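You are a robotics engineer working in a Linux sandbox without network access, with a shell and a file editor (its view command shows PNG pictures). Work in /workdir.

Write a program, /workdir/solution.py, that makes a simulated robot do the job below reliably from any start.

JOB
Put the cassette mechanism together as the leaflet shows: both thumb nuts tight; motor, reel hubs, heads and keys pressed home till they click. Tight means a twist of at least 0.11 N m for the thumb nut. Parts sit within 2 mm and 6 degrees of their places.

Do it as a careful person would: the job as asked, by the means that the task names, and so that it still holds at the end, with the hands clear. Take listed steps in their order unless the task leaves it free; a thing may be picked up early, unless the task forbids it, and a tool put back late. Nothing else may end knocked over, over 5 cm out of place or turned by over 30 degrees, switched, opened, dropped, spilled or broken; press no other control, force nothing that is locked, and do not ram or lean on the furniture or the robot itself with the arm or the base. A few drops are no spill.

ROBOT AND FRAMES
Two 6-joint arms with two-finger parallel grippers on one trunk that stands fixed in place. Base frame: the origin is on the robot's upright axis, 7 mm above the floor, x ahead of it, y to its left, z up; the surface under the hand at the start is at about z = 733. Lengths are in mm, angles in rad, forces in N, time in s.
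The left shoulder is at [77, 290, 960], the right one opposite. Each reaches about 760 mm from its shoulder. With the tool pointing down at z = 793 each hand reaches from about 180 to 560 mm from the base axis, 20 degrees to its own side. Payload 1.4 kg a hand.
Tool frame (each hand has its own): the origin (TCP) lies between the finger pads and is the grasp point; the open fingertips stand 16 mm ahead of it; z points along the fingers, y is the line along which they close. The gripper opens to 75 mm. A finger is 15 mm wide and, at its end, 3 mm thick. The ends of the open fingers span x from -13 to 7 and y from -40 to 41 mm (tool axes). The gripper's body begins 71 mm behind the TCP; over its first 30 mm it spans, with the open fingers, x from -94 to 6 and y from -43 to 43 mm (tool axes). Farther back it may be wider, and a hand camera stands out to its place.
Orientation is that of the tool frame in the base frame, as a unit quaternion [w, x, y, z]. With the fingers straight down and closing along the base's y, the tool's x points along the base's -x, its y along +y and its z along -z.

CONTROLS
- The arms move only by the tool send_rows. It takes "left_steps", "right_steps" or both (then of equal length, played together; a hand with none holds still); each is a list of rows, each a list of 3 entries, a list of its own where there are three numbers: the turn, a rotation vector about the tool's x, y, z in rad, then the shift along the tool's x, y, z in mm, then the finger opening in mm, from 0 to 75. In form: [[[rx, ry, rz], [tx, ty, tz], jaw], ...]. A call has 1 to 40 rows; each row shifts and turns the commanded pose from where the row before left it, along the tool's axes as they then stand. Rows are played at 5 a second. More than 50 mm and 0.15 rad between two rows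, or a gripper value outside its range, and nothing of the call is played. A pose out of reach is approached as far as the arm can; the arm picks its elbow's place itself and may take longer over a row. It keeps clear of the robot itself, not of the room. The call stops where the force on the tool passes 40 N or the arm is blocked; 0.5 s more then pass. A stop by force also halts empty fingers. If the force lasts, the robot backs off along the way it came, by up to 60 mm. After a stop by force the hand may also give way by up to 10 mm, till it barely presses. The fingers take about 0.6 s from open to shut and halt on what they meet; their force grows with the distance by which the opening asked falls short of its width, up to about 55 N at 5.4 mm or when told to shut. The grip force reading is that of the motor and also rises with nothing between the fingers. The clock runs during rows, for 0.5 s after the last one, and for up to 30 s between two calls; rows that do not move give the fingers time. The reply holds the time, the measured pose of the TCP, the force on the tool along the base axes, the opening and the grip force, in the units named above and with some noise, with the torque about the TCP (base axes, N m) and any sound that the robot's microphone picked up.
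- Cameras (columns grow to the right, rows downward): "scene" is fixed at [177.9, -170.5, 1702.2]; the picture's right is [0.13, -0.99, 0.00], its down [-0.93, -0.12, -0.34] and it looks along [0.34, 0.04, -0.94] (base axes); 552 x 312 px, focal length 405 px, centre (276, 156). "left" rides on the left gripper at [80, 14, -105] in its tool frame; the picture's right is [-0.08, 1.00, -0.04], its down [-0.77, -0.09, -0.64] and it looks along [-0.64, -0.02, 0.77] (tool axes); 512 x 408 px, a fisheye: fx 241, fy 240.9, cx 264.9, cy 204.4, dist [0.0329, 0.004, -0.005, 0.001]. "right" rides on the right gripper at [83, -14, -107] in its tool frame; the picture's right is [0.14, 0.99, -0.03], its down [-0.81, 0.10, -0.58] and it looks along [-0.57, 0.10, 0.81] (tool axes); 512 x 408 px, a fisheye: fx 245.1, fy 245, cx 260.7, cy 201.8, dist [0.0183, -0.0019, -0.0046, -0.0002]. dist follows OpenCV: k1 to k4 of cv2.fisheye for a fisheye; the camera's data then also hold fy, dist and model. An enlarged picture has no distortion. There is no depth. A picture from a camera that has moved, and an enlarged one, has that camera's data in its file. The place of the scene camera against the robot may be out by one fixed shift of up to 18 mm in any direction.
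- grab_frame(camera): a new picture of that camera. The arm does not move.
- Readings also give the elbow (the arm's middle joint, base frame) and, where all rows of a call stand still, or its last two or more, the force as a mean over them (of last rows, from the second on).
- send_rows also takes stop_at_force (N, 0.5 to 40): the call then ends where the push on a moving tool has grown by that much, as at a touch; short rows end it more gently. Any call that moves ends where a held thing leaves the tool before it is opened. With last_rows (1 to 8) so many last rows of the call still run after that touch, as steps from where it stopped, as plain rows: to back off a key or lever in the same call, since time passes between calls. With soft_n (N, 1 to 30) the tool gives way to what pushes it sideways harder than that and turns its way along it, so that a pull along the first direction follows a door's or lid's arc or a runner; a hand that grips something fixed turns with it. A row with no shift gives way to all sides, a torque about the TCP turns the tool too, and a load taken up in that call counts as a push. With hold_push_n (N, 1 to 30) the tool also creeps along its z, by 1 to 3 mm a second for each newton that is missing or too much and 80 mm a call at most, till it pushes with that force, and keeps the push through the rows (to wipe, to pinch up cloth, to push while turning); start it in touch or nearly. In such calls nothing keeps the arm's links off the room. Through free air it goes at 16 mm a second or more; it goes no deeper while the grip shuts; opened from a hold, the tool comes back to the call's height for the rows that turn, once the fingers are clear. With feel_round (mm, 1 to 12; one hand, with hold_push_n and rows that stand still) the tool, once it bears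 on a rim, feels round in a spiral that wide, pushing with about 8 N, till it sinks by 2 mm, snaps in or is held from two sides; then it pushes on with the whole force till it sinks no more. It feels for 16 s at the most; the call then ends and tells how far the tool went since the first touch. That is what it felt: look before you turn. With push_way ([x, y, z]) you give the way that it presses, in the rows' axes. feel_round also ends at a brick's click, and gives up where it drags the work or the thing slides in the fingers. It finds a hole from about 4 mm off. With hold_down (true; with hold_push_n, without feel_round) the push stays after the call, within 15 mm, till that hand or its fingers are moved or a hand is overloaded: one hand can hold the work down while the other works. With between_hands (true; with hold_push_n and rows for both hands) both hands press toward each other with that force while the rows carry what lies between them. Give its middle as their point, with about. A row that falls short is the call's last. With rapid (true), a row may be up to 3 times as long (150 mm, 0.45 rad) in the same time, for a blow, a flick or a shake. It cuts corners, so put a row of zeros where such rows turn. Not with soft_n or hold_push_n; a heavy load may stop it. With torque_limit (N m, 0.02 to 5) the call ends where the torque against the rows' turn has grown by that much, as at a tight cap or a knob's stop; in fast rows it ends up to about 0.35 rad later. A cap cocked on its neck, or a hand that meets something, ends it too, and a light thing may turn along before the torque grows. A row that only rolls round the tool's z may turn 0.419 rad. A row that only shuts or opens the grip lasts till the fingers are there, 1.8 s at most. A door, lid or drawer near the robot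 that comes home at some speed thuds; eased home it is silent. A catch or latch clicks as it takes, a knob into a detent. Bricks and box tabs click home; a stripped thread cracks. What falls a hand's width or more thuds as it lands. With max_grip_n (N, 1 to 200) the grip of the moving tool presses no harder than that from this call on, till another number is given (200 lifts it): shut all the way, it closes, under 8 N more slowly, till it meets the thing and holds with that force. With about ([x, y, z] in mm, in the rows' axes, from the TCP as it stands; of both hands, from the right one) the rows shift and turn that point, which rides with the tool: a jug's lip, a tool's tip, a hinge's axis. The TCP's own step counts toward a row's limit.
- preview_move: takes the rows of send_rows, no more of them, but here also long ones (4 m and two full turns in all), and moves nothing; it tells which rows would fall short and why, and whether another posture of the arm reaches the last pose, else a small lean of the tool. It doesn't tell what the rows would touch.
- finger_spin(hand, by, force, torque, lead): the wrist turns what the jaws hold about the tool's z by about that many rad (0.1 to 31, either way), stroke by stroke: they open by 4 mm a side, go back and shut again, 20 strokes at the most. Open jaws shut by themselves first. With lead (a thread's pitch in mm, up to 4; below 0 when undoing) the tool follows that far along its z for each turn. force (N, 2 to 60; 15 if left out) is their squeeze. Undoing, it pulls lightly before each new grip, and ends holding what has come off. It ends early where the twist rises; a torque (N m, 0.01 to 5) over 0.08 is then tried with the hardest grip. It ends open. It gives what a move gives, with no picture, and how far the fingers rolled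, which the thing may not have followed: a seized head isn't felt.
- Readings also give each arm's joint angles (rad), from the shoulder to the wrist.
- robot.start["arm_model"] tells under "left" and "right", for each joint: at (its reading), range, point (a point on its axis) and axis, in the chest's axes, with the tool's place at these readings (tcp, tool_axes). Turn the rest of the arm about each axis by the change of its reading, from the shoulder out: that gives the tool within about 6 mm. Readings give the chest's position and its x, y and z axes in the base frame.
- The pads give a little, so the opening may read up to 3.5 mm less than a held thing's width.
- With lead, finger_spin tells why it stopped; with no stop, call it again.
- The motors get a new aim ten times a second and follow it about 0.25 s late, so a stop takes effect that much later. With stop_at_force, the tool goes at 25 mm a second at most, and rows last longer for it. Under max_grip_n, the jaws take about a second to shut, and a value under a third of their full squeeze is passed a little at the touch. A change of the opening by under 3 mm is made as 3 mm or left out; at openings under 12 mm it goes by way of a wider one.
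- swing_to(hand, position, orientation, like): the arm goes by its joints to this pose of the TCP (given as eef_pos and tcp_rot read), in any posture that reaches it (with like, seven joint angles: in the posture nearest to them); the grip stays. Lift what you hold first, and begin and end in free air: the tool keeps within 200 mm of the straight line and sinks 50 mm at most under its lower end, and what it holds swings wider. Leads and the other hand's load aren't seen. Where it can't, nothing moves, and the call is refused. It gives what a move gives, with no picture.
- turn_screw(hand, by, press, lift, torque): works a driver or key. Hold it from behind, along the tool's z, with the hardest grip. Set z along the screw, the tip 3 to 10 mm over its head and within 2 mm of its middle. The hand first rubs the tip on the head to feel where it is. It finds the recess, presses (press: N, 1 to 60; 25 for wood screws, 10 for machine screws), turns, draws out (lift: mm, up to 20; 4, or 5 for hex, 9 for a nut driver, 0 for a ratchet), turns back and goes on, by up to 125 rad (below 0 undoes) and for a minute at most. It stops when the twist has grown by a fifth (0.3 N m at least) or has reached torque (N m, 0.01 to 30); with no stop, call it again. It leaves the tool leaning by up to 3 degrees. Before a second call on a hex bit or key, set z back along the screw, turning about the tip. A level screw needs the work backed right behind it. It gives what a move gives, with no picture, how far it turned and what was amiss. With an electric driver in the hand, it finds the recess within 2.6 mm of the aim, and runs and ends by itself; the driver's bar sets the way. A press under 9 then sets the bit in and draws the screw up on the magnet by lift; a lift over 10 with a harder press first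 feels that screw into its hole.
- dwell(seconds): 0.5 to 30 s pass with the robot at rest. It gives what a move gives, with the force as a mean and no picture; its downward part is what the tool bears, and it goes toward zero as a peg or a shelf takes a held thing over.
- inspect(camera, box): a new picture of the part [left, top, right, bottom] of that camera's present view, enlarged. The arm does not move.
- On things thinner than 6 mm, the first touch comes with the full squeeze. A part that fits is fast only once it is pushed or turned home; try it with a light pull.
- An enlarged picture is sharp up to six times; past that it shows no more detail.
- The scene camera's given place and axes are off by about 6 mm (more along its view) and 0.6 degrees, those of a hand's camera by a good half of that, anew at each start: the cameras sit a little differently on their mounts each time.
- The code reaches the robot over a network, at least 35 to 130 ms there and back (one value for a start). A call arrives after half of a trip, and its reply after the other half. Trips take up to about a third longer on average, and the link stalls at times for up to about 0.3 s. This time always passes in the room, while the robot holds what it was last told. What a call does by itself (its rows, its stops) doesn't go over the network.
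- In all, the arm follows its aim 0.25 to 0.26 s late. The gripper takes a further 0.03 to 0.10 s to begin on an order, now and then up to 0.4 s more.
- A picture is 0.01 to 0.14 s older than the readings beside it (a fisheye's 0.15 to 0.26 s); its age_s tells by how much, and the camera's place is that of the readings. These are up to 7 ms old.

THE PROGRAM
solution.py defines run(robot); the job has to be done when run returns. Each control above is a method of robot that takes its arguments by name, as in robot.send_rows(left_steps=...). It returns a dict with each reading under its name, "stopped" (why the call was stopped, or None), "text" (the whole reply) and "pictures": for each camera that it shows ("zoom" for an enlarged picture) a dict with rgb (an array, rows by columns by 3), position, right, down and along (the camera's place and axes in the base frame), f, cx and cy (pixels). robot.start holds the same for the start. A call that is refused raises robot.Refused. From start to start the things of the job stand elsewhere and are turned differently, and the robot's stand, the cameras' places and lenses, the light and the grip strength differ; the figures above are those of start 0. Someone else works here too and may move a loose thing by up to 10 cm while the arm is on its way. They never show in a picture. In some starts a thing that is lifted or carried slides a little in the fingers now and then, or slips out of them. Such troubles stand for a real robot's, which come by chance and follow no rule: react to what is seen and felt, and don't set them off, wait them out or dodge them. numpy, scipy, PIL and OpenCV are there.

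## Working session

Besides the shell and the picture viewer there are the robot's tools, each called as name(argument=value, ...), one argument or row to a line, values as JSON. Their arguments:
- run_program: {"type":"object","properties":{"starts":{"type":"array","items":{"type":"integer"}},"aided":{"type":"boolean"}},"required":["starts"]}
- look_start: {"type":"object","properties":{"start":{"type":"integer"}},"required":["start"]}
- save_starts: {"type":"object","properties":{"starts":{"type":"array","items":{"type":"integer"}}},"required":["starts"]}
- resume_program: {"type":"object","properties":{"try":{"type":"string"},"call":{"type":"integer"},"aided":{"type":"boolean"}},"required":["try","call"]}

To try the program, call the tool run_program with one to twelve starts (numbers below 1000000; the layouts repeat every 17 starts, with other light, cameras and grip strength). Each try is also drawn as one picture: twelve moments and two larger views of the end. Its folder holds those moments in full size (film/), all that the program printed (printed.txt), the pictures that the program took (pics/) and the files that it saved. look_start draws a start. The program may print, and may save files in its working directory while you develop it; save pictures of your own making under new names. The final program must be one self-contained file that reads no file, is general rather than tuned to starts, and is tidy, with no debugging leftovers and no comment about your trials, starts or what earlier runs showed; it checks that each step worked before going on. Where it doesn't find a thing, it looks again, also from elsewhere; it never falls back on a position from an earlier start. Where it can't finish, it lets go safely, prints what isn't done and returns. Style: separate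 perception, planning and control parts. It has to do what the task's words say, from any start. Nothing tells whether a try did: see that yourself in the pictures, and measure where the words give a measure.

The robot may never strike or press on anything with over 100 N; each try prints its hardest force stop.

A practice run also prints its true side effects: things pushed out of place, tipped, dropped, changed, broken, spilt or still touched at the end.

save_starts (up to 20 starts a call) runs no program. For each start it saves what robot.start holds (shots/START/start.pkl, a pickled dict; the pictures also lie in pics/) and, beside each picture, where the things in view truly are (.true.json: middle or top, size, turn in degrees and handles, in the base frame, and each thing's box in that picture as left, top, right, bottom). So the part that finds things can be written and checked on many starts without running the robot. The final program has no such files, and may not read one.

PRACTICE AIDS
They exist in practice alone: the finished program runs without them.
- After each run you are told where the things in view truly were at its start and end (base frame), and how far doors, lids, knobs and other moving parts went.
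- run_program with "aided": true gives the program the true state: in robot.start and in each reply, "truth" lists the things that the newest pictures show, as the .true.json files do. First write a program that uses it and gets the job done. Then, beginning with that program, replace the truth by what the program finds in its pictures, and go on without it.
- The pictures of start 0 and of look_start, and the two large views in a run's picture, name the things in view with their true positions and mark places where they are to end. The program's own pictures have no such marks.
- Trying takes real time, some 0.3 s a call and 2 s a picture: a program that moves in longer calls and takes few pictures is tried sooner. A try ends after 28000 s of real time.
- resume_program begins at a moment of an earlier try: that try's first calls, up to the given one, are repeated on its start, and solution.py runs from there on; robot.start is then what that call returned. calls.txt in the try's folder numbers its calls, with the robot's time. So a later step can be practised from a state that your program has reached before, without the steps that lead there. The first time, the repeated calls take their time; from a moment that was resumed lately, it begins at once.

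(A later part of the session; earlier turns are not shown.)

look_start(
  start=4,
)

```text
time: 0.0
left_eef_pos: [324.7, 223.3, 955.2]
left_tcp_rot: [0.0, 0.0, 1.0, -0.005]
left_contact_force: [-0.2, 1.0, 0.5]
left_wrist_torque: [-0.01, -0.03, -0.01]
left_gripper_width: 75.0
left_finger_force: 0.0
left_joint angles: [0.239, 0.178, 0.0, 1.73, 1.232, 1.56, 0.239]
left_elbow: [125.2, 284.0, 1220.1]
right_eef_pos: [296.4, -403.5, 951.7]
right_tcp_rot: [-0.005, 0.001, 1.0, -0.01]
right_contact_force: [0.0, 0.9, -0.4]
right_wrist_torque: [-0.04, 0.02, -0.03]
right_gripper_width: 75.0
right_finger_force: 0.2
right_joint angles: [-0.342, 0.112, 0.0, 1.822, 1.211, 1.592, -0.342]
right_elbow: [105.9, -317.0, 1221.9]
chest position: [-0.0, -0.0, 960.0]
chest axes: [[1.0, 0.0002, 0.0], [-0.0002, 1.0, 0.0], [0.0, 0.0, 1.0]]
pictures: runs/003_start4/pics/000_scene.png, runs/003_start4/pics/000_right.png, runs/003_start4/pics/000_left.png
```

```bash
cd /workdir && ls -R runs/002_start13; cat runs/002_start13/calls.txt; head -c 1500 runs/002_start13/printed.txt; mkdir -p tools; cat > tools/mont.py <<'E'
import sys, cv2, numpy as np
# usage: mont.py out cols scale files...
out,cols,sc=sys.argv[1],int(sys.argv[2]),float(sys.argv[3])
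ims=[]
for f in sys.argv[4:]:
    im=cv2.imread(f); im=cv2.resize(im,None,fx=sc,fy=sc,interpolation=cv2.INTER_CUBIC if sc>1 else cv2.INTER_AREA)
    cv2.putText(im,f.split('/')[-1][:-4],(3,12),0,0.45,(0,255,255),1); ims.append(im)
h=max(i.shape[0] for i in ims); w=max(i.shape[1] for i in ims)
rows=(len(ims)+cols-1)//cols
M=np.zeros((rows*h,cols*w,3),np.uint8)
for k,i in enumerate(ims): M[k//cols*h:k//cols*h+i.shape[0],k%cols*w:k%cols*w+i.shape[1]]=i
cv2.imwrite(out,M)
E
python3 tools/mont.py /tmp/m.png 3 1.2 runs/002_start13/pics/*zoom*.png
```

```text
runs/002_start13:
calls.txt
film
film.png
pics
printed.txt
solution.py

runs/002_start13/film:
00_0s.png
01_0s.png
02_0s.png
03_0s.png
04_0s.png
05_0s.png
06_1s.png
07_1s.png
08_1s.png
09_1s.png
10_1s.png
11_1s.png

runs/002_start13/pics:
000_left.json
000_left.png
000_right.json
000_right.png
000_scene.json
000_scene.png
001_zoom.json
001_zoom.png
002_zoom.json
002_zoom.png
003_zoom.json
003_zoom.png
004_zoom.json
004_zoom.png
005_zoom.json
005_zoom.png
006_zoom.json
006_zoom.png
007_zoom.json
007_zoom.png
008_zoom.json
008_zoom.png
009_zoom.json
009_zoom.png
1 0.1 s inspect
2 0.2 s inspect
3 0.2 s inspect
4 0.3 s inspect
5 0.4 s inspect
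6 0.5 s inspect
7 0.6 s inspect
8 0.7 s inspect
9 0.8 s inspect
2.08 times; it has an f, cx and cy of its own
{'position': array([  21. ,  672.3, 1103.9]), 'right': array([-0.8611, -0.5084,  0.    ]), 'down': array([-0.1472,  0.2494, -0.9571]), 'along': array([ 0.4866, -0.8242, -0.2896]), 'f': 891.5, 'cx': 465.3, 'cy': 210.1, 'age_s': 0.019, 'rgb': (312, 552, 3)}
[{'name': 'flywheel', 'centre': [529.0, 85.0, 748.0], 'size': [51.0, 51.0, 12.0], 'yaw': -7.0, 'tilt': 0, 'foot_top_z': [741.0, 754.0]}, {'name': 'idler gear', 'centre': [345.0, -406.0, 748.0], 'size': [18.0, 18.0, 12.0], 'yaw': 94.0, 'tilt': 0, 'foot_top_z': [741.0, 754.0]}, {'name': 'cam gear', 'centre': [504.0, 223.0, 748.0], 'size': [28.0, 28.0, 12.0], 'yaw': 68.0, 'tilt': 0, 'foot_top_z': [741.0, 754.0]}, {'name': 'reel gear', 'centre': [387.0, 239.0, 748.0], 'size': [33.0, 33.0, 12.0], 'yaw': -17.0, 'tilt': 0, 'foot_top_z': [741.0, 754.0]}, {'name': 'reel gear', 'centre': [541.0, -79.0, 748.0], 'size': [33.0, 33.0, 12.0], 'yaw': -174.0, 'tilt': 0, 'foot_top_z': [741.0, 754.0]}, {'name': 'deck plate', 'centre': [351.0, 140.0, 755.0], 'size': [122.0, 54.0, 9.0], 'yaw': 81.0, 'tilt': 0, 'foot_top_z': [751.0, 760.0]}, {'name': 'pinch roller', 'centre': [201.0, -356.0, 738.0], 'size': [13.0, 13.0, 10.0], 'yaw': -60.0, 'tilt': 0, 'foot_top_z': [733.0, 743.0]}, {'name': 'drive motor', 'centre': [448.0, -246.0, 755.0], 'size': [28.0, 28.0, 27.0], 'yaw': 70.0, 'tilt': 0, 'foot_top_z': [741.0, 769.0]}, {'name': 'thumb nut', 'centre': [430.0, -310.0, 747.0], 'size': [18.0, 18.0, 11.0]
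```

View /tmp/m.png

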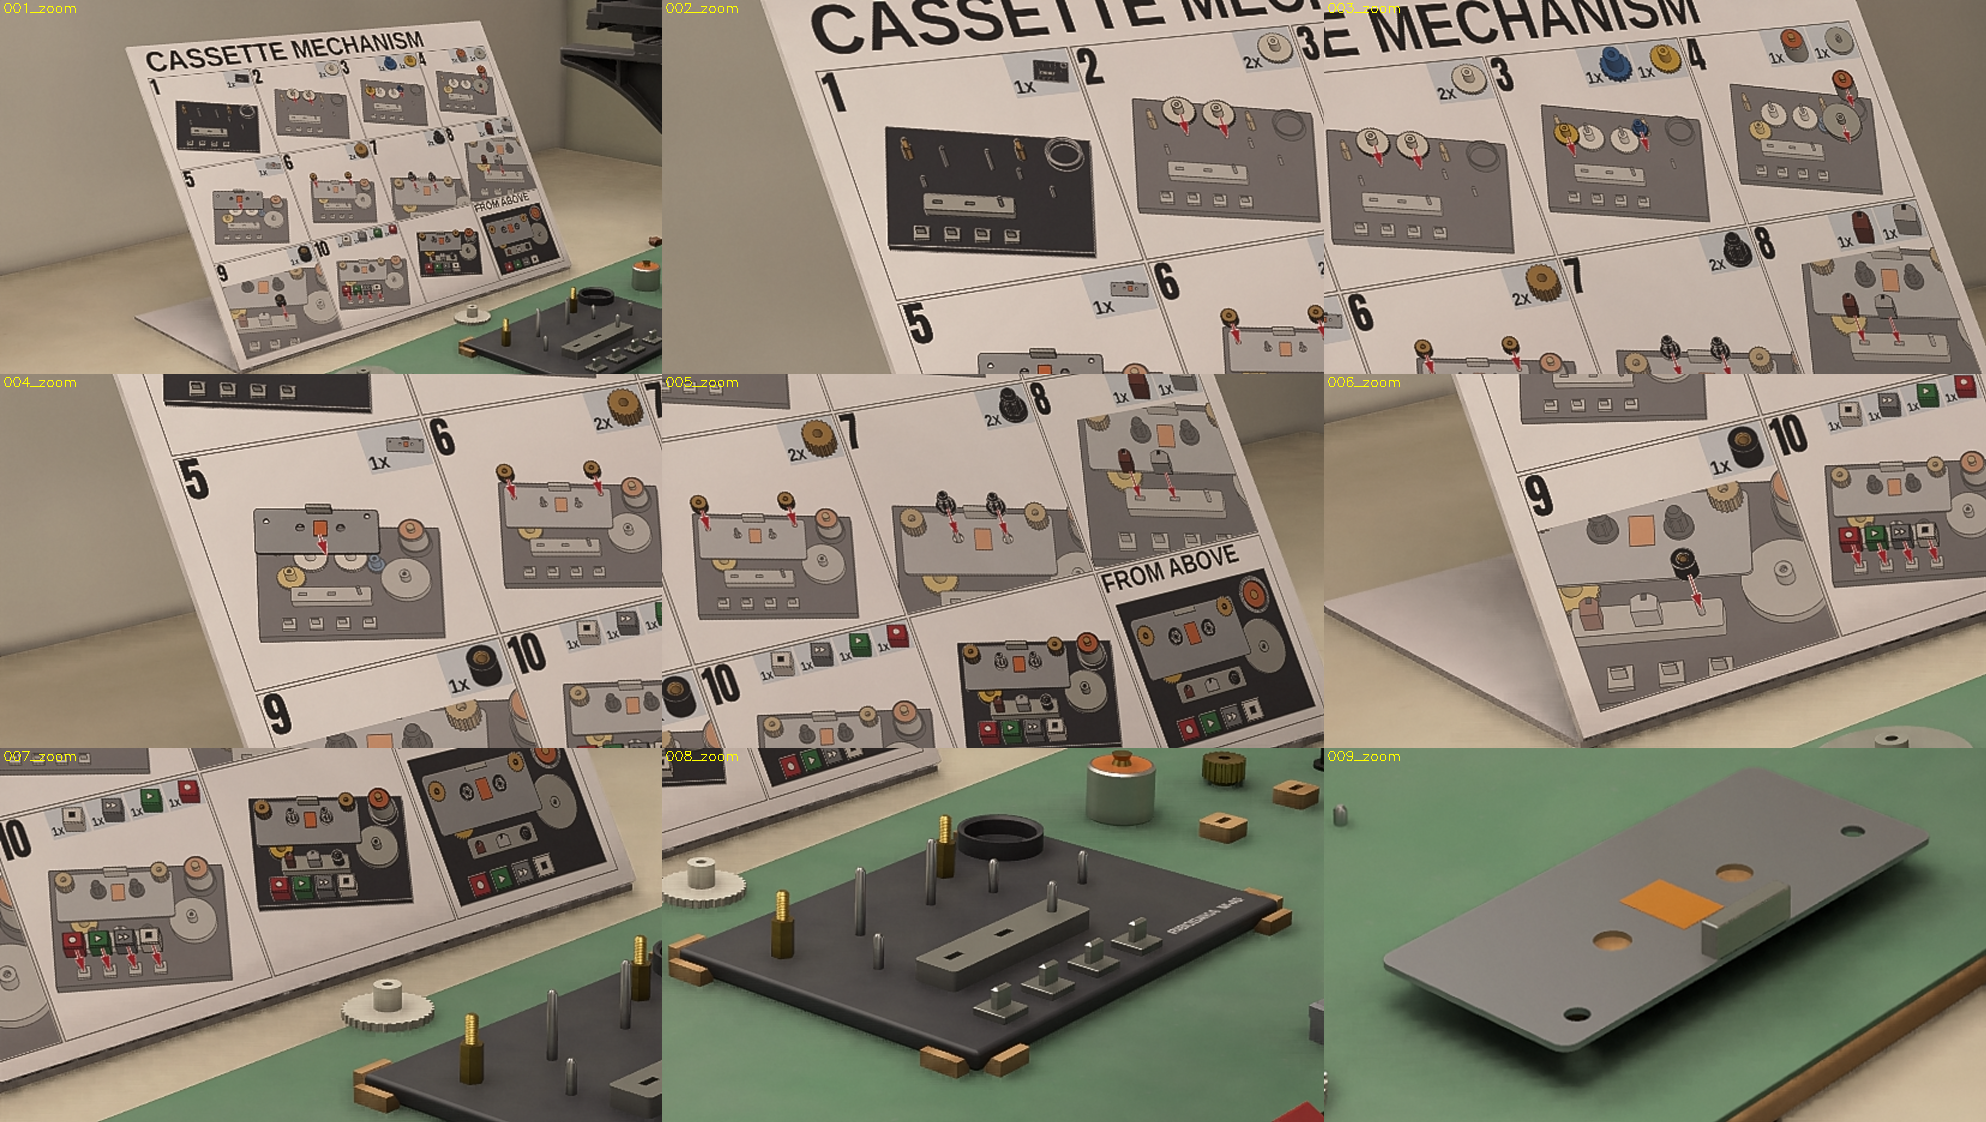

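View /workdir/runs/002_start13/film.png

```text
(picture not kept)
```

save_starts(
  starts=[17,18,19,20,21,22,23,24,25,26,27,28,29,30,31,32,33,34,35,36],
)

```text
shots/17: start.pkl, pics/000_scene.true.json, pics/000_right.true.json, pics/000_left.true.json
shots/18: start.pkl, pics/000_scene.true.json, pics/000_right.true.json, pics/000_left.true.json
shots/19: start.pkl, pics/000_scene.true.json, pics/000_right.true.json, pics/000_left.true.json
shots/20: start.pkl, pics/000_scene.true.json, pics/000_right.true.json, pics/000_left.true.json
shots/21: start.pkl, pics/000_scene.true.json, pics/000_right.true.json, pics/000_left.true.json
shots/22: start.pkl, pics/000_scene.true.json, pics/000_right.true.json, pics/000_left.true.json
shots/23: start.pkl, pics/000_scene.true.json, pics/000_right.true.json, pics/000_left.true.json
shots/24: start.pkl, pics/000_scene.true.json, pics/000_right.true.json, pics/000_left.true.json
shots/25: start.pkl, pics/000_scene.true.json, pics/000_right.true.json, pics/000_left.true.json
shots/26: start.pkl, pics/000_scene.true.json, pics/000_right.true.json, pics/000_left.true.json
shots/27: start.pkl, pics/000_scene.true.json, pics/000_right.true.json, pics/000_left.true.json
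shots/28: start.pkl, pics/000_scene.true.json, pics/000_right.true.json, pics/000_left.true.json
shots/29: start.pkl, pics/000_scene.true.json, pics/000_right.true.json, pics/000_left.true.json
shots/30: start.pkl, pics/000_scene.true.json, pics/000_right.true.json, pics/000_left.true.json
shots/31: start.pkl, pics/000_scene.true.json, pics/000_right.true.json, pics/000_left.true.json
shots/32: start.pkl, pics/000_scene.true.json, pics/000_right.true.json, pics/000_left.true.json
shots/33: start.pkl, pics/000_scene.true.json, pics/000_right.true.json, pics/000_left.true.json
shots/34: start.pkl, pics/000_scene.true.json, pics/000_right.true.json, pics/000_left.true.json
shots/35: start.pkl, pics/000_scene.true.json, pics/000_right.true.json, pics/000_left.true.json
shots/36: start.pkl, pics/000_scene.true.json, pics/000_right.true.json, pics/000_left.true.json
```

```bash
cd /workdir && cat > /tmp/a.py <<'E'
import pickle, json, glob, numpy as np, cv2, collections
def tr(i):
    T={}
    for f in glob.glob(f'shots/{i}/pics/*.true.json'):
        for t in json.load(open(f))['things']:
            T[(t['name'],tuple(t['centre']))]=t
    return [t for k,t in sorted(T.items())]
for i in (0,17,34,1,18):
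    print(i,[(t['name'][:6],[int(c) for c in t['centre']]) for t in tr(i)][:8])
D=collections.defaultdict(list)
P=[]
for i in range(37):
    s=pickle.load(open(f'shots/{i}/start.pkl','rb'))
    for t in tr(i):
        D[t['name']].append(t['tilt']); P.append(t['centre'])
        if t['name']=='deck plate': print(i,t['centre'],t['size'],t['yaw'],t['tilt'],s['left_eef_pos'],s['right_eef_pos'],s['pictures']['scene']['position'],s['pictures']['scene']['f'])
for k,v in D.items(): print(k,len(v),sorted(collections.Counter(v).items()))
P=np.array(P); print(P.min(0),P.max(0))
im=np.zeros((800,1400,3),np.uint8)
for p in P: cv2.circle(im,(int(700-p[1]),int(800-p[0])),2,(255,255,255),-1)
for y in (300,-300):
    for r in (150,300,450,550): cv2.circle(im,(700-y,740),r,(0,255,0),1)
cv2.imwrite('/tmp/m.png',im)
E
python3 /tmp/a.py
```

```text
0 [('cam ge', [615, 214, 748]), ('deck p', [415, 109, 755]), ('drive ', [344, 61, 750]), ('erase ', [588, -223, 746]), ('flywhe', [533, 22, 748]), ('idler ', [393, -320, 748]), ('pinch ', [493, -437, 747]), ('play h', [624, -77, 747])]
17 [('cam ge', [615, 214, 748]), ('deck p', [415, 109, 755]), ('drive ', [344, 61, 750]), ('erase ', [588, -223, 746]), ('flywhe', [533, 22, 748]), ('idler ', [393, -320, 748]), ('pinch ', [493, -437, 747]), ('play h', [624, -77, 747])]
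34 [('cam ge', [615, 214, 748]), ('deck p', [415, 109, 755]), ('drive ', [344, 61, 750]), ('erase ', [588, -223, 746]), ('flywhe', [533, 22, 748]), ('idler ', [393, -320, 748]), ('pinch ', [493, -437, 747]), ('play h', [624, -77, 747])]
1 [('cam ge', [432, 110, 760]), ('deck p', [334, 138, 767]), ('drive ', [240, -17, 759]), ('erase ', [357, -269, 758]), ('flywhe', [563, 264, 751]), ('idler ', [306, -59, 760]), ('pinch ', [420, -382, 759]), ('play h', [321, 3, 759])]
18 [('cam ge', [432, 110, 760]), ('deck p', [334, 138, 767]), ('drive ', [240, -17, 759]), ('erase ', [357, -269, 758]), ('flywhe', [563, 264, 751]), ('idler ', [306, -59, 760]), ('pinch ', [420, -382, 759]), ('play h', [321, 3, 759])]
0 [415.0, 109.0, 755.0] [121.0, 54.0, 9.0] 91.0 0 [311.8, 117.8, 957.0] [308.9, -125.0, 956.7] [ 177.9 -170.5 1702.2] 404.6
1 [334.0, 138.0, 767.0] [122.0, 55.0, 9.0] 91.0 0 [268.0, 59.3, 969.1] [298.9, -149.6, 1002.7] [  24.6  -20.9 1464.6] 189.6
2 [319.0, 239.0, 761.0] [121.0, 54.0, 9.0] 100.0 0 [270.0, 47.0, 992.1] [330.4, -209.7, 962.0] [ 106.4  764.1 1361.7] 367.3
3 [311.0, 86.0, 753.0] [121.0, 54.0, 9.0] 73.0 0 [269.7, 48.9, 977.4] [298.0, -261.0, 954.4] [ 122.4  689.7 1139.6] 428.6
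4 [303.0, 221.0, 754.0] [129.0, 57.0, 10.0] 86.0 0 [324.7, 223.3, 955.2] [296.4, -403.5, 951.7] [ 216.1  -49.  1749.5] 428.6
5 [284.0, 264.0, 761.0] [128.0, 57.0, 10.0] 92.0 0 [315.3, 239.8, 1023.7] [266.1, -55.2, 961.5] [   4.   748.5 1331.4] 397.2
6 [339.0, 205.0, 770.0] [125.0, 56.0, 10.0] 173.0 0 [317.5, 108.1, 971.4] [265.1, -459.8, 969.7] [ 190.4 -502.9 1651.8] 418.5
7 [313.0, 177.0, 754.0] [122.0, 54.0, 9.0] 100.0 0 [263.9, 71.4, 979.9] [323.0, -227.7, 992.8] [ 166.1 -382.7 1704.3] 296.3
8 [424.0, 136.0, 763.0] [129.0, 58.0, 10.0] -101.0 0 [279.8, 434.1, 982.3] [334.9, -209.8, 964.0] [ 234.7 -247.  1816.5] 428.6
9 [260.0, 298.0, 756.0] [123.0, 55.0, 9.0] -83.0 0 [323.7, 228.8, 993.6] [268.5, -54.4, 987.7] [ -22.   880.5 1188.5] 424.4
10 [404.0, 227.0, 762.0] [126.0, 56.0, 10.0] -99.0 0 [315.7, 113.3, 963.3] [317.8, -234.3, 988.2] [ 150.2  763.8 1090. ] 428.6
11 [282.0, 244.0, 755.0] [121.0, 54.0, 9.0] 76.0 0 [305.1, 252.7, 979.4] [267.4, -64.6, 990.5] [  23.9  748.2 1259.6] 367.0
12 [324.0, 87.0, 765.0] [120.0, 54.0, 9.0] 85.0 0 [271.2, 40.3, 967.1] [319.2, -293.7, 1003.8] [  25.6  -15.6 1464.4] 246.3
13 [351.0, 140.0, 755.0] [122.0, 54.0, 9.0] 81.0 0 [264.3, 46.3, 957.3] [287.8, -270.5, 1015.0] [  21.   672.3 1103.9] 428.6
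14 [366.0, 194.0, 760.0] [127.0, 57.0, 10.0] 74.0 0 [311.9, 114.7, 961.3] [295.8, -155.8, 996.1] [ 322.7  758.5 1044.1] 428.6
15 [303.0, 220.0, 768.0] [124.0, 56.0, 10.0] 106.0 0 [322.0, 226.1, 994.3] [320.9, -98.4, 969.3] [ 160.1 -104.9 1760.8] 402.0
16 [310.0, 129.0, 754.0] [127.0, 57.0, 10.0] 128.0 0 [298.6, 146.7, 985.5] [260.4, -466.7, 994.1] [  91.  -133.6 1760.2] 386.9
17 [415.0, 109.0, 755.0] [121.0, 54.0, 9.0] 91.0 0 [301.5, 144.7, 982.9] [257.6, -467.0, 1020.4] [ 255.7 -206.6 1726.1] 428.6
18 [334.0, 138.0, 767.0] [122.0, 55.0, 9.0] 91.0 0 [313.4, 113.5, 969.3] [299.4, -148.3, 968.5] [  76.1  762.1 1138.9] 428.6
19 [319.0, 239.0, 761.0] [121.0, 54.0, 9.0] 100.0 0 [319.3, 108.3, 962.1] [330.7, -208.9, 962.2] [  45.1  834.2 1148.8] 428.6
20 [311.0, 86.0, 753.0] [121.0, 54.0, 9.0] 73.0 0 [269.3, 43.4, 978.7] [316.2, -238.5, 954.0] [ 139.7  688.3 1154. ] 428.6
21 [303.0, 221.0, 754.0] [129.0, 57.0, 10.0] 86.0 0 [314.9, 236.2, 1010.4] [270.6, -42.1, 1001.2] [ -91.5  704.8 1041.5] 428.6
22 [284.0, 264.0, 761.0] [128.0, 57.0, 10.0] 92.0 0 [289.2, 166.3, 996.9] [289.2, -418.2, 958.4] [  39.6 -206.8 1759.2] 426.5
23 [339.0, 205.0, 770.0] [125.0, 56.0, 10.0] 173.0 0 [296.8, 154.0, 971.3] [264.9, -459.4, 969.6] [ 177.2  -55.8 1797.1] 428.6
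24 [313.0, 177.0, 754.0] [122.0, 54.0, 9.0] 100.0 0 [294.3, 410.1, 952.8] [328.1, -220.7, 955.8] [  43.2  125.9 1786.5] 317.7
25 [424.0, 136.0, 763.0] [129.0, 58.0, 10.0] -101.0 0 [319.4, 97.5, 964.5] [329.5, -218.5, 994.2] [ 106.5 -325.5 2041.7] 428.6
26 [260.0, 298.0, 756.0] [123.0, 55.0, 9.0] -83.0 0 [369.6, 253.4, 956.5] [267.7, -49.9, 957.8] [   7.   -63.  1760.6] 428.6
27 [404.0, 227.0, 762.0] [126.0, 56.0, 10.0] -99.0 0 [324.0, 87.8, 963.4] [318.4, -233.3, 989.7] [  82.8  730.7 1115.2] 428.6
28 [282.0, 244.0, 755.0] [121.0, 54.0, 9.0] 76.0 0 [319.1, 232.7, 956.0] [267.2, -59.6, 956.5] [  22.4   13.5 1461.5] 243.1
29 [324.0, 87.0, 765.0] [120.0, 54.0, 9.0] 85.0 0 [274.5, -1.7, 967.5] [290.3, -268.9, 966.6] [  19.9  -30.4 1463.8] 207.5
30 [351.0, 140.0, 755.0] [122.0, 54.0, 9.0] 81.0 0 [268.4, 44.3, 957.4] [307.9, -247.2, 956.8] [ 301.1  620.3 1377.8] 358.1
31 [366.0, 194.0, 760.0] [127.0, 57.0, 10.0] 74.0 0 [304.5, 136.2, 961.8] [313.1, -112.3, 960.4] [ 112.6  713.1 1095.4] 428.6
32 [303.0, 220.0, 768.0] [124.0, 56.0, 10.0] 106.0 0 [272.6, 190.4, 1023.2] [265.8, -67.6, 969.2] [ 128.7  654.  1432.1] 404.5
33 [310.0, 130.0, 754.0] [127.0, 57.0, 10.0] 128.0 0 [319.0, 98.0, 955.5] [325.0, -527.8, 954.8] [ 280.   -88.6 1808.8] 358.0
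34 [415.0, 109.0, 755.0] [121.0, 54.0, 9.0] 91.0 0 [305.1, 135.0, 980.5] [309.1, -123.3, 957.3] [ 146.3 -556.6 1556. ] 359.8
35 [334.0, 138.0, 767.0] [122.0, 55.0, 9.0] 91.0 0 [258.4, 82.8, 1004.8] [290.4, -165.6, 988.6] [ 146.7 -314.3 1781. ] 267.8
36 [319.0, 239.0, 761.0] [121.0, 54.0, 9.0] 100.0 0 [325.8, 80.6, 963.3] [298.7, -142.5, 1001.6] [  86.3  830.2 1204.7] 428.6
cam gear 37 [(0, 35), (31, 2)]
deck plate 37 [(0, 37)]
drive motor 37 [(0, 28), (21, 5), (22, 2), (29, 2)]
erase head 33 [(90, 33)]
flywheel 37 [(0, 31), (12, 2), (13, 2), (18, 2)]
idler gear 37 [(0, 35), (34, 2)]
pinch roller 34 [(0, 32), (90, 2)]
play head 37 [(90, 35), (180, 2)]
play key cap 20 [(0, 20)]
record key cap 37 [(0, 25), (28, 2), (30, 3), (31, 2), (34, 3), (35, 2)]
reel gear 74 [(0, 72), (20, 2)]
reel hub 66 [(0, 64), (106, 2)]
thumb nut 73 [(0, 73)]
wind key cap 30 [(0, 25), (28, 2), (29, 3)]
cassette parts board 1 [(0, 1)]
stop key cap 2 [(0, 2)]
[ 174. -513.  735.] [747. 424. 770.]
```

View /tmp/m.png

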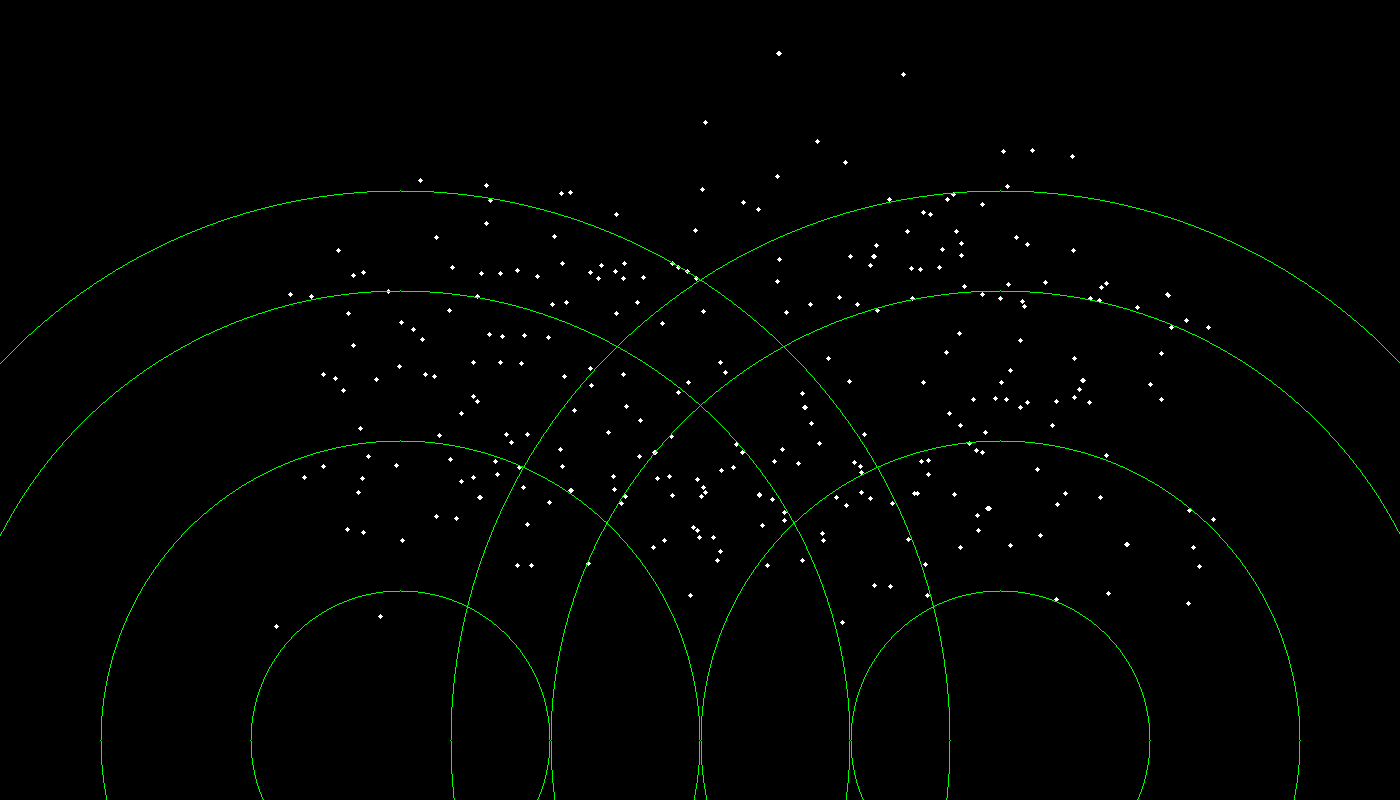

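```bash
cd /workdir && cat > /tmp/a.py <<'E'
import pickle, json, glob, numpy as np, cv2, collections
def tr(i):
    T={}
    for j in (i,i+17,i+34):
      for f in glob.glob(f'shots/{j}/pics/*.true.json'):
        for t in json.load(open(f))['things']:
            T[(t['name'],tuple(np.round(np.array(t['centre'])/5)))]=t
    return [t for k,t in sorted(T.items())]
for i in range(17):
    o=[]
    for t in tr(i):
        c=t['centre']; d=min(np.hypot(c[0]-60,c[1]-300),np.hypot(c[0]-60,c[1]+300))
        if d>540 or d<200 or (t['tilt']>0 and not('head' in t['name'] and t['tilt']==90)) or 'board' in t['name']: o.append(f"{t['name']} {[int(x) for x in c]} d{d:.0f} t{t['tilt']}")
        if 'board' in t['name']: print(t)
    print(i,'; '.join(o))
E
python3 /tmp/a.py
cat > solution.py <<'E'
import numpy as np, time
def run(robot):
    def mv(rows,tag,**k):
        t=time.time()
        r=robot.send_rows(right_steps=rows,**k)
        print(tag,r['time'],r['right_eef_pos'],r['right_tcp_rot'],r['right_contact_force'],r['right_joint angles'],r['stopped'],list(r['pictures']),round(time.time()-t,2))
        return r
    Z=[0,0,0]
    r=mv([[Z,Z,75]],'zero'); print(r['text']); print(r.keys())
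    mv([[Z,Z,75]],'zero')
    mv([[Z,[-20,0,20],75]]*5,'x100 z-100')
    for i in range(2): mv([[Z,Z,75]],'zero')
    for ax in range(3):
      for s in (1,-1):
        for i in range(7):
            d=[0,0,0]; d[ax]=s*1.0
            mv([[Z,d,75]],str(d))
    r=robot.preview_move(right_steps=[[Z,[-400,0,0],75]]); print(r['text'])
    t=time.time(); r=robot.grab_frame(camera='right'); print(r['text'],r.keys(),time.time()-t)
    t=time.time(); r=robot.inspect(camera='right',box=[130,100,390,300]); print(r['text'],r.keys(),time.time()-t)
    print({k:(v.shape if k=='rgb' else v) for k,v in r['pictures']['zoom'].items()})
    t=time.time(); r=robot.inspect(camera='right',box=[0,0,200,160]); print(r['text'],r.keys(),time.time()-t)
    print({k:(v.shape if k=='rgb' else v) for k,v in r['pictures']['zoom'].items()})
    t=time.time(); r=robot.inspect(camera='right',box=[0,0,512,408]); print(r['text'],r.keys(),time.time()-t)
    print({k:(v.shape if k=='rgb' else v) for k,v in r['pictures']['zoom'].items()})
    import os; print(os.getcwd(), os.cpu_count())
E
```

```text
0 cam gear [615, 214, 748] d562 t0; drive motor [344, 61, 750] d371 t21; flywheel [533, 22, 748] d549 t0; play head [624, -77, 747] d606 t90; reel gear [608, 130, 748] d574 t0; reel hub [659, -117, 739] d626 t106
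1 record key cap [256, -427, 758] d234 t34; thumb nut [255, -310, 759] d195 t0
2 record key cap [591, -58, 749] d584 t30; reel hub [601, -247, 754] d544 t0; thumb nut [614, -307, 744] d554 t0; wind key cap [307, -217, 748] d261 t29
3 idler gear [326, 203, 741] d283 t34; pinch roller [178, -142, 737] d197 t90; play head [214, -190, 745] d189 t90; record key cap [207, -408, 746] d182 t0
4 drive motor [237, 112, 749] d258 t29; play head [601, -189, 736] d552 t90; reel gear [537, 28, 746] d549 t0
5 cam gear [527, 219, 750] d474 t31
6 drive motor [550, 362, 765] d494 t21; erase head [598, -43, 761] d596 t90; flywheel [410, 357, 759] d355 t12; idler gear [586, 84, 762] d569 t0; play head [650, -332, 756] d591 t180
7 flywheel [533, 248, 745] d476 t18; reel gear [253, 47, 743] d318 t20; wind key cap [303, -400, 744] d263 t28
8 cam gear [600, 210, 755] d547 t0; drive motor [358, 189, 758] d318 t22; flywheel [611, -2, 755] d626 t0; reel gear [607, 139, 755] d570 t0
9 drive motor [184, 320, 747] d126 t0; record key cap [235, -67, 745] d291 t31; reel gear [174, 424, 740] d168 t0
10 drive motor [620, 280, 762] d560 t0; record key cap [304, -1, 753] d386 t35
11 thumb nut [215, -174, 738] d200 t0; wind key cap [253, -260, 748] d197 t0
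12 
13 pinch roller [201, -356, 738] d152 t0; record key cap [263, 1, 744] d361 t28
14 pinch roller [236, -225, 751] d191 t0; reel gear [529, 13, 752] d550 t0; thumb nut [205, -227, 751] d162 t0
15 flywheel [525, 347, 757] d467 t13; play head [570, 5, 751] d589 t90; reel hub [606, -253, 751] d548 t106
{'name': 'cassette parts board', 'centre': [522.0, 4.0, 740.0], 'size': [706.0, 294.0, 19.0], 'yaw': -52.0, 'tilt': 0, 'foot_top_z': [731.0, 749.0], 'box': [94, 58, 361, 298]}
16 cassette parts board [522, 4, 740] d549 t0; erase head [638, -145, 744] d598 t90; play key cap [747, -78, 746] d722 t0; record key cap [726, -203, 746] d673 t0; reel hub [678, -5, 747] d685 t0; thumb nut [644, -372, 736] d588 t0; thumb nut [649, -303, 745] d589 t0
```

run_program(
  starts=[0],
)

```text
start 0: the program ran to its end; ended at 38 s after 52 calls; force stops 0; side effects: none; picture: runs/005_start0/film.png
truly, at the start (base frame, mm): flywheel middle [533.0, 22.0, 748.0], turned -99.0 degrees; idler gear middle [393.0, -320.0, 748.0], turned -163.0 degrees; cam gear middle [615.0, 214.0, 748.0], turned -29.0 degrees; reel gear middle [399.0, 223.0, 748.0], turned -168.0 degrees; reel gear middle [608.0, 130.0, 748.0], turned -8.0 degrees; deck plate middle [415.0, 109.0, 755.0], turned 91.0 degrees; pinch roller middle [493.0, -437.0, 747.0], turned -122.0 degrees; drive motor middle [344.0, 61.0, 750.0], turned -54.0 degrees; thumb nut middle [428.0, -25.0, 747.0], turned 99.0 degrees; thumb nut middle [398.0, -389.0, 747.0], turned 2.0 degrees; reel hub middle [473.0, -471.0, 740.0], turned -107.0 degrees; play head middle [624.0, -77.0, 747.0], turned -178.0 degrees; erase head middle [588.0, -223.0, 746.0], turned -142.0 degrees; record key cap middle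 [387.0, -249.0, 748.0], turned 7.0 degrees; wind key cap middle [502.0, -300.0, 748.0], turned -79.0 degrees; play key cap middle [348.0, -42.0, 740.0], turned 159.0 degrees
truly, at the end (base frame, mm): flywheel middle [533.0, 22.0, 748.0], turned -99.0 degrees; idler gear middle [393.0, -320.0, 748.0], turned -163.0 degrees; cam gear middle [615.0, 214.0, 748.0], turned -29.0 degrees; reel gear middle [399.0, 223.0, 748.0], turned -168.0 degrees; reel gear middle [608.0, 130.0, 748.0], turned -8.0 degrees; deck plate middle [415.0, 109.0, 755.0], turned 91.0 degrees; pinch roller middle [493.0, -437.0, 747.0], turned -122.0 degrees; drive motor middle [344.0, 61.0, 750.0], turned -54.0 degrees; thumb nut middle [428.0, -25.0, 747.0], turned 99.0 degrees; reel hub middle [659.0, -117.0, 739.0], turned -130.0 degrees; thumb nut middle [398.0, -389.0, 747.0], turned 2.0 degrees; reel hub middle [473.0, -471.0, 740.0], turned -107.0 degrees; play head middle [624.0, -77.0, 747.0], turned -178.0 degrees; erase head middle [588.0, -223.0, 746.0], turned -142.0 degrees; record key cap middle [387.0, -249.0, 748.0], turned 7.0 degrees; wind key cap middle [502.0, -300.0, 748.0], turned -79.0 degrees
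 [-0.001, -0.001, 1.0, 0.004] [-1.0, 0.6, -0.3] [0.421, 0.691, 0.0, 1.41, 1.038, 1.564, 0.419] None [] 0.42
[0, 0, -1.0] 33.4 [407.9, -123.1, 851.0] [-0.001, -0.002, 1.0, 0.003] [-1.7, -0.6, -0.1] [0.422, 0.691, 0.0, 1.41, 1.04, 1.564, 0.419] None [] 0.65
[0, 0, -1.0] 34.2 [407.7, -123.0, 851.3] [-0.001, -0.002, 1.0, 0.003] [-1.7, -1.0, -0.2] [0.422, 0.691, 0.0, 1.408, 1.04, 1.564, 0.419] None [] 0.47
[0, 0, -1.0] 35.0 [408.0, -123.0, 852.0] [-0.002, -0.002, 1.0, 0.003] [-0.7, -0.5, 0.3] [0.422, 0.691, 0.0, 1.407, 1.044, 1.564, 0.419] None [] 0.49
[0, 0, -1.0] 35.8 [408.0, -123.0, 852.0] [-0.001, -0.002, 1.0, 0.003] [-1.1, -0.2, -0.5] [0.422, 0.691, 0.0, 1.407, 1.044, 1.564, 0.419] None [] 0.5
[0, 0, -1.0] 36.5 [408.0, -123.1, 852.4] [-0.002, -0.002, 1.0, 0.003] [-0.1, -0.1, -1.1] [0.422, 0.691, 0.0, 1.405, 1.047, 1.564, 0.419] None [] 0.5
[0, 0, -1.0] 37.3 [407.8, -123.5, 852.8] [-0.003, -0.001, 1.0, 0.003] [0.1, -0.3, -0.4] [0.421, 0.691, 0.0, 1.403, 1.051, 1.564, 0.419] None [] 0.5
right hand would fall short: row 1 (row 1: joint 4 at its end (1 is at the shoulder); short by 305.0 mm and 0.0 rad; no clear posture reaches the last pose from here)
taken dict_keys(['stopped', 'text', 'taken', 'pictures']) 0.8710479736328125
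1.68 times; it has an f, cx and cy of its own dict_keys(['stopped', 'text', '1.68 times; it has an f, cx and cy of its own', 'pictures']) 0.7994680404663086
{'position': array([ 324.4, -138.9,  961. ]), 'right': array([-0.1397,  0.9897,  0.0322]), 'down': array([0.8094, 0.0954, 0.5795]), 'along': array([ 0.5703,  0.107 , -0.8144]), 'f': 411.5, 'cx': 257.6, 'cy': 259.7, 'age_s': 0.185, 'rgb': (512, 512, 3)}
1.06 times; it has an f, cx and cy of its own dict_keys(['stopped', 'text', '1.06 times; it has an f, cx and cy of its own', 'pictures']) 0.5683152675628662
{'position': array([ 324.4, -138.9,  961. ]), 'right': array([-0.1397,  0.9897,  0.0322]), 'down': array([0.8094, 0.0954, 0.5795]), 'along': array([ 0.5703,  0.107 , -0.8144]), 'f': 260.1, 'cx': 557.5, 'cy': 557.5, 'age_s': 0.188, 'rgb': (512, 512, 3)}
0.49 times; it has an f, cx and cy of its own dict_keys(['stopped', 'text', '0.49 times; it has an f, cx and cy of its own', 'pictures']) 0.562075138092041
{'position': array([ 324.4, -138.9,  961. ]), 'right': array([-0.1397,  0.9897,  0.0322]), 'down': array([0.8094, 0.0954, 0.5795]), 'along': array([ 0.5703,  0.107 , -0.8144]), 'f': 119.4, 'cx': 255.8, 'cy': 255.8, 'age_s': 0.202, 'rgb': (512, 512, 3)}
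/workdir/runs/005_start0 2
```

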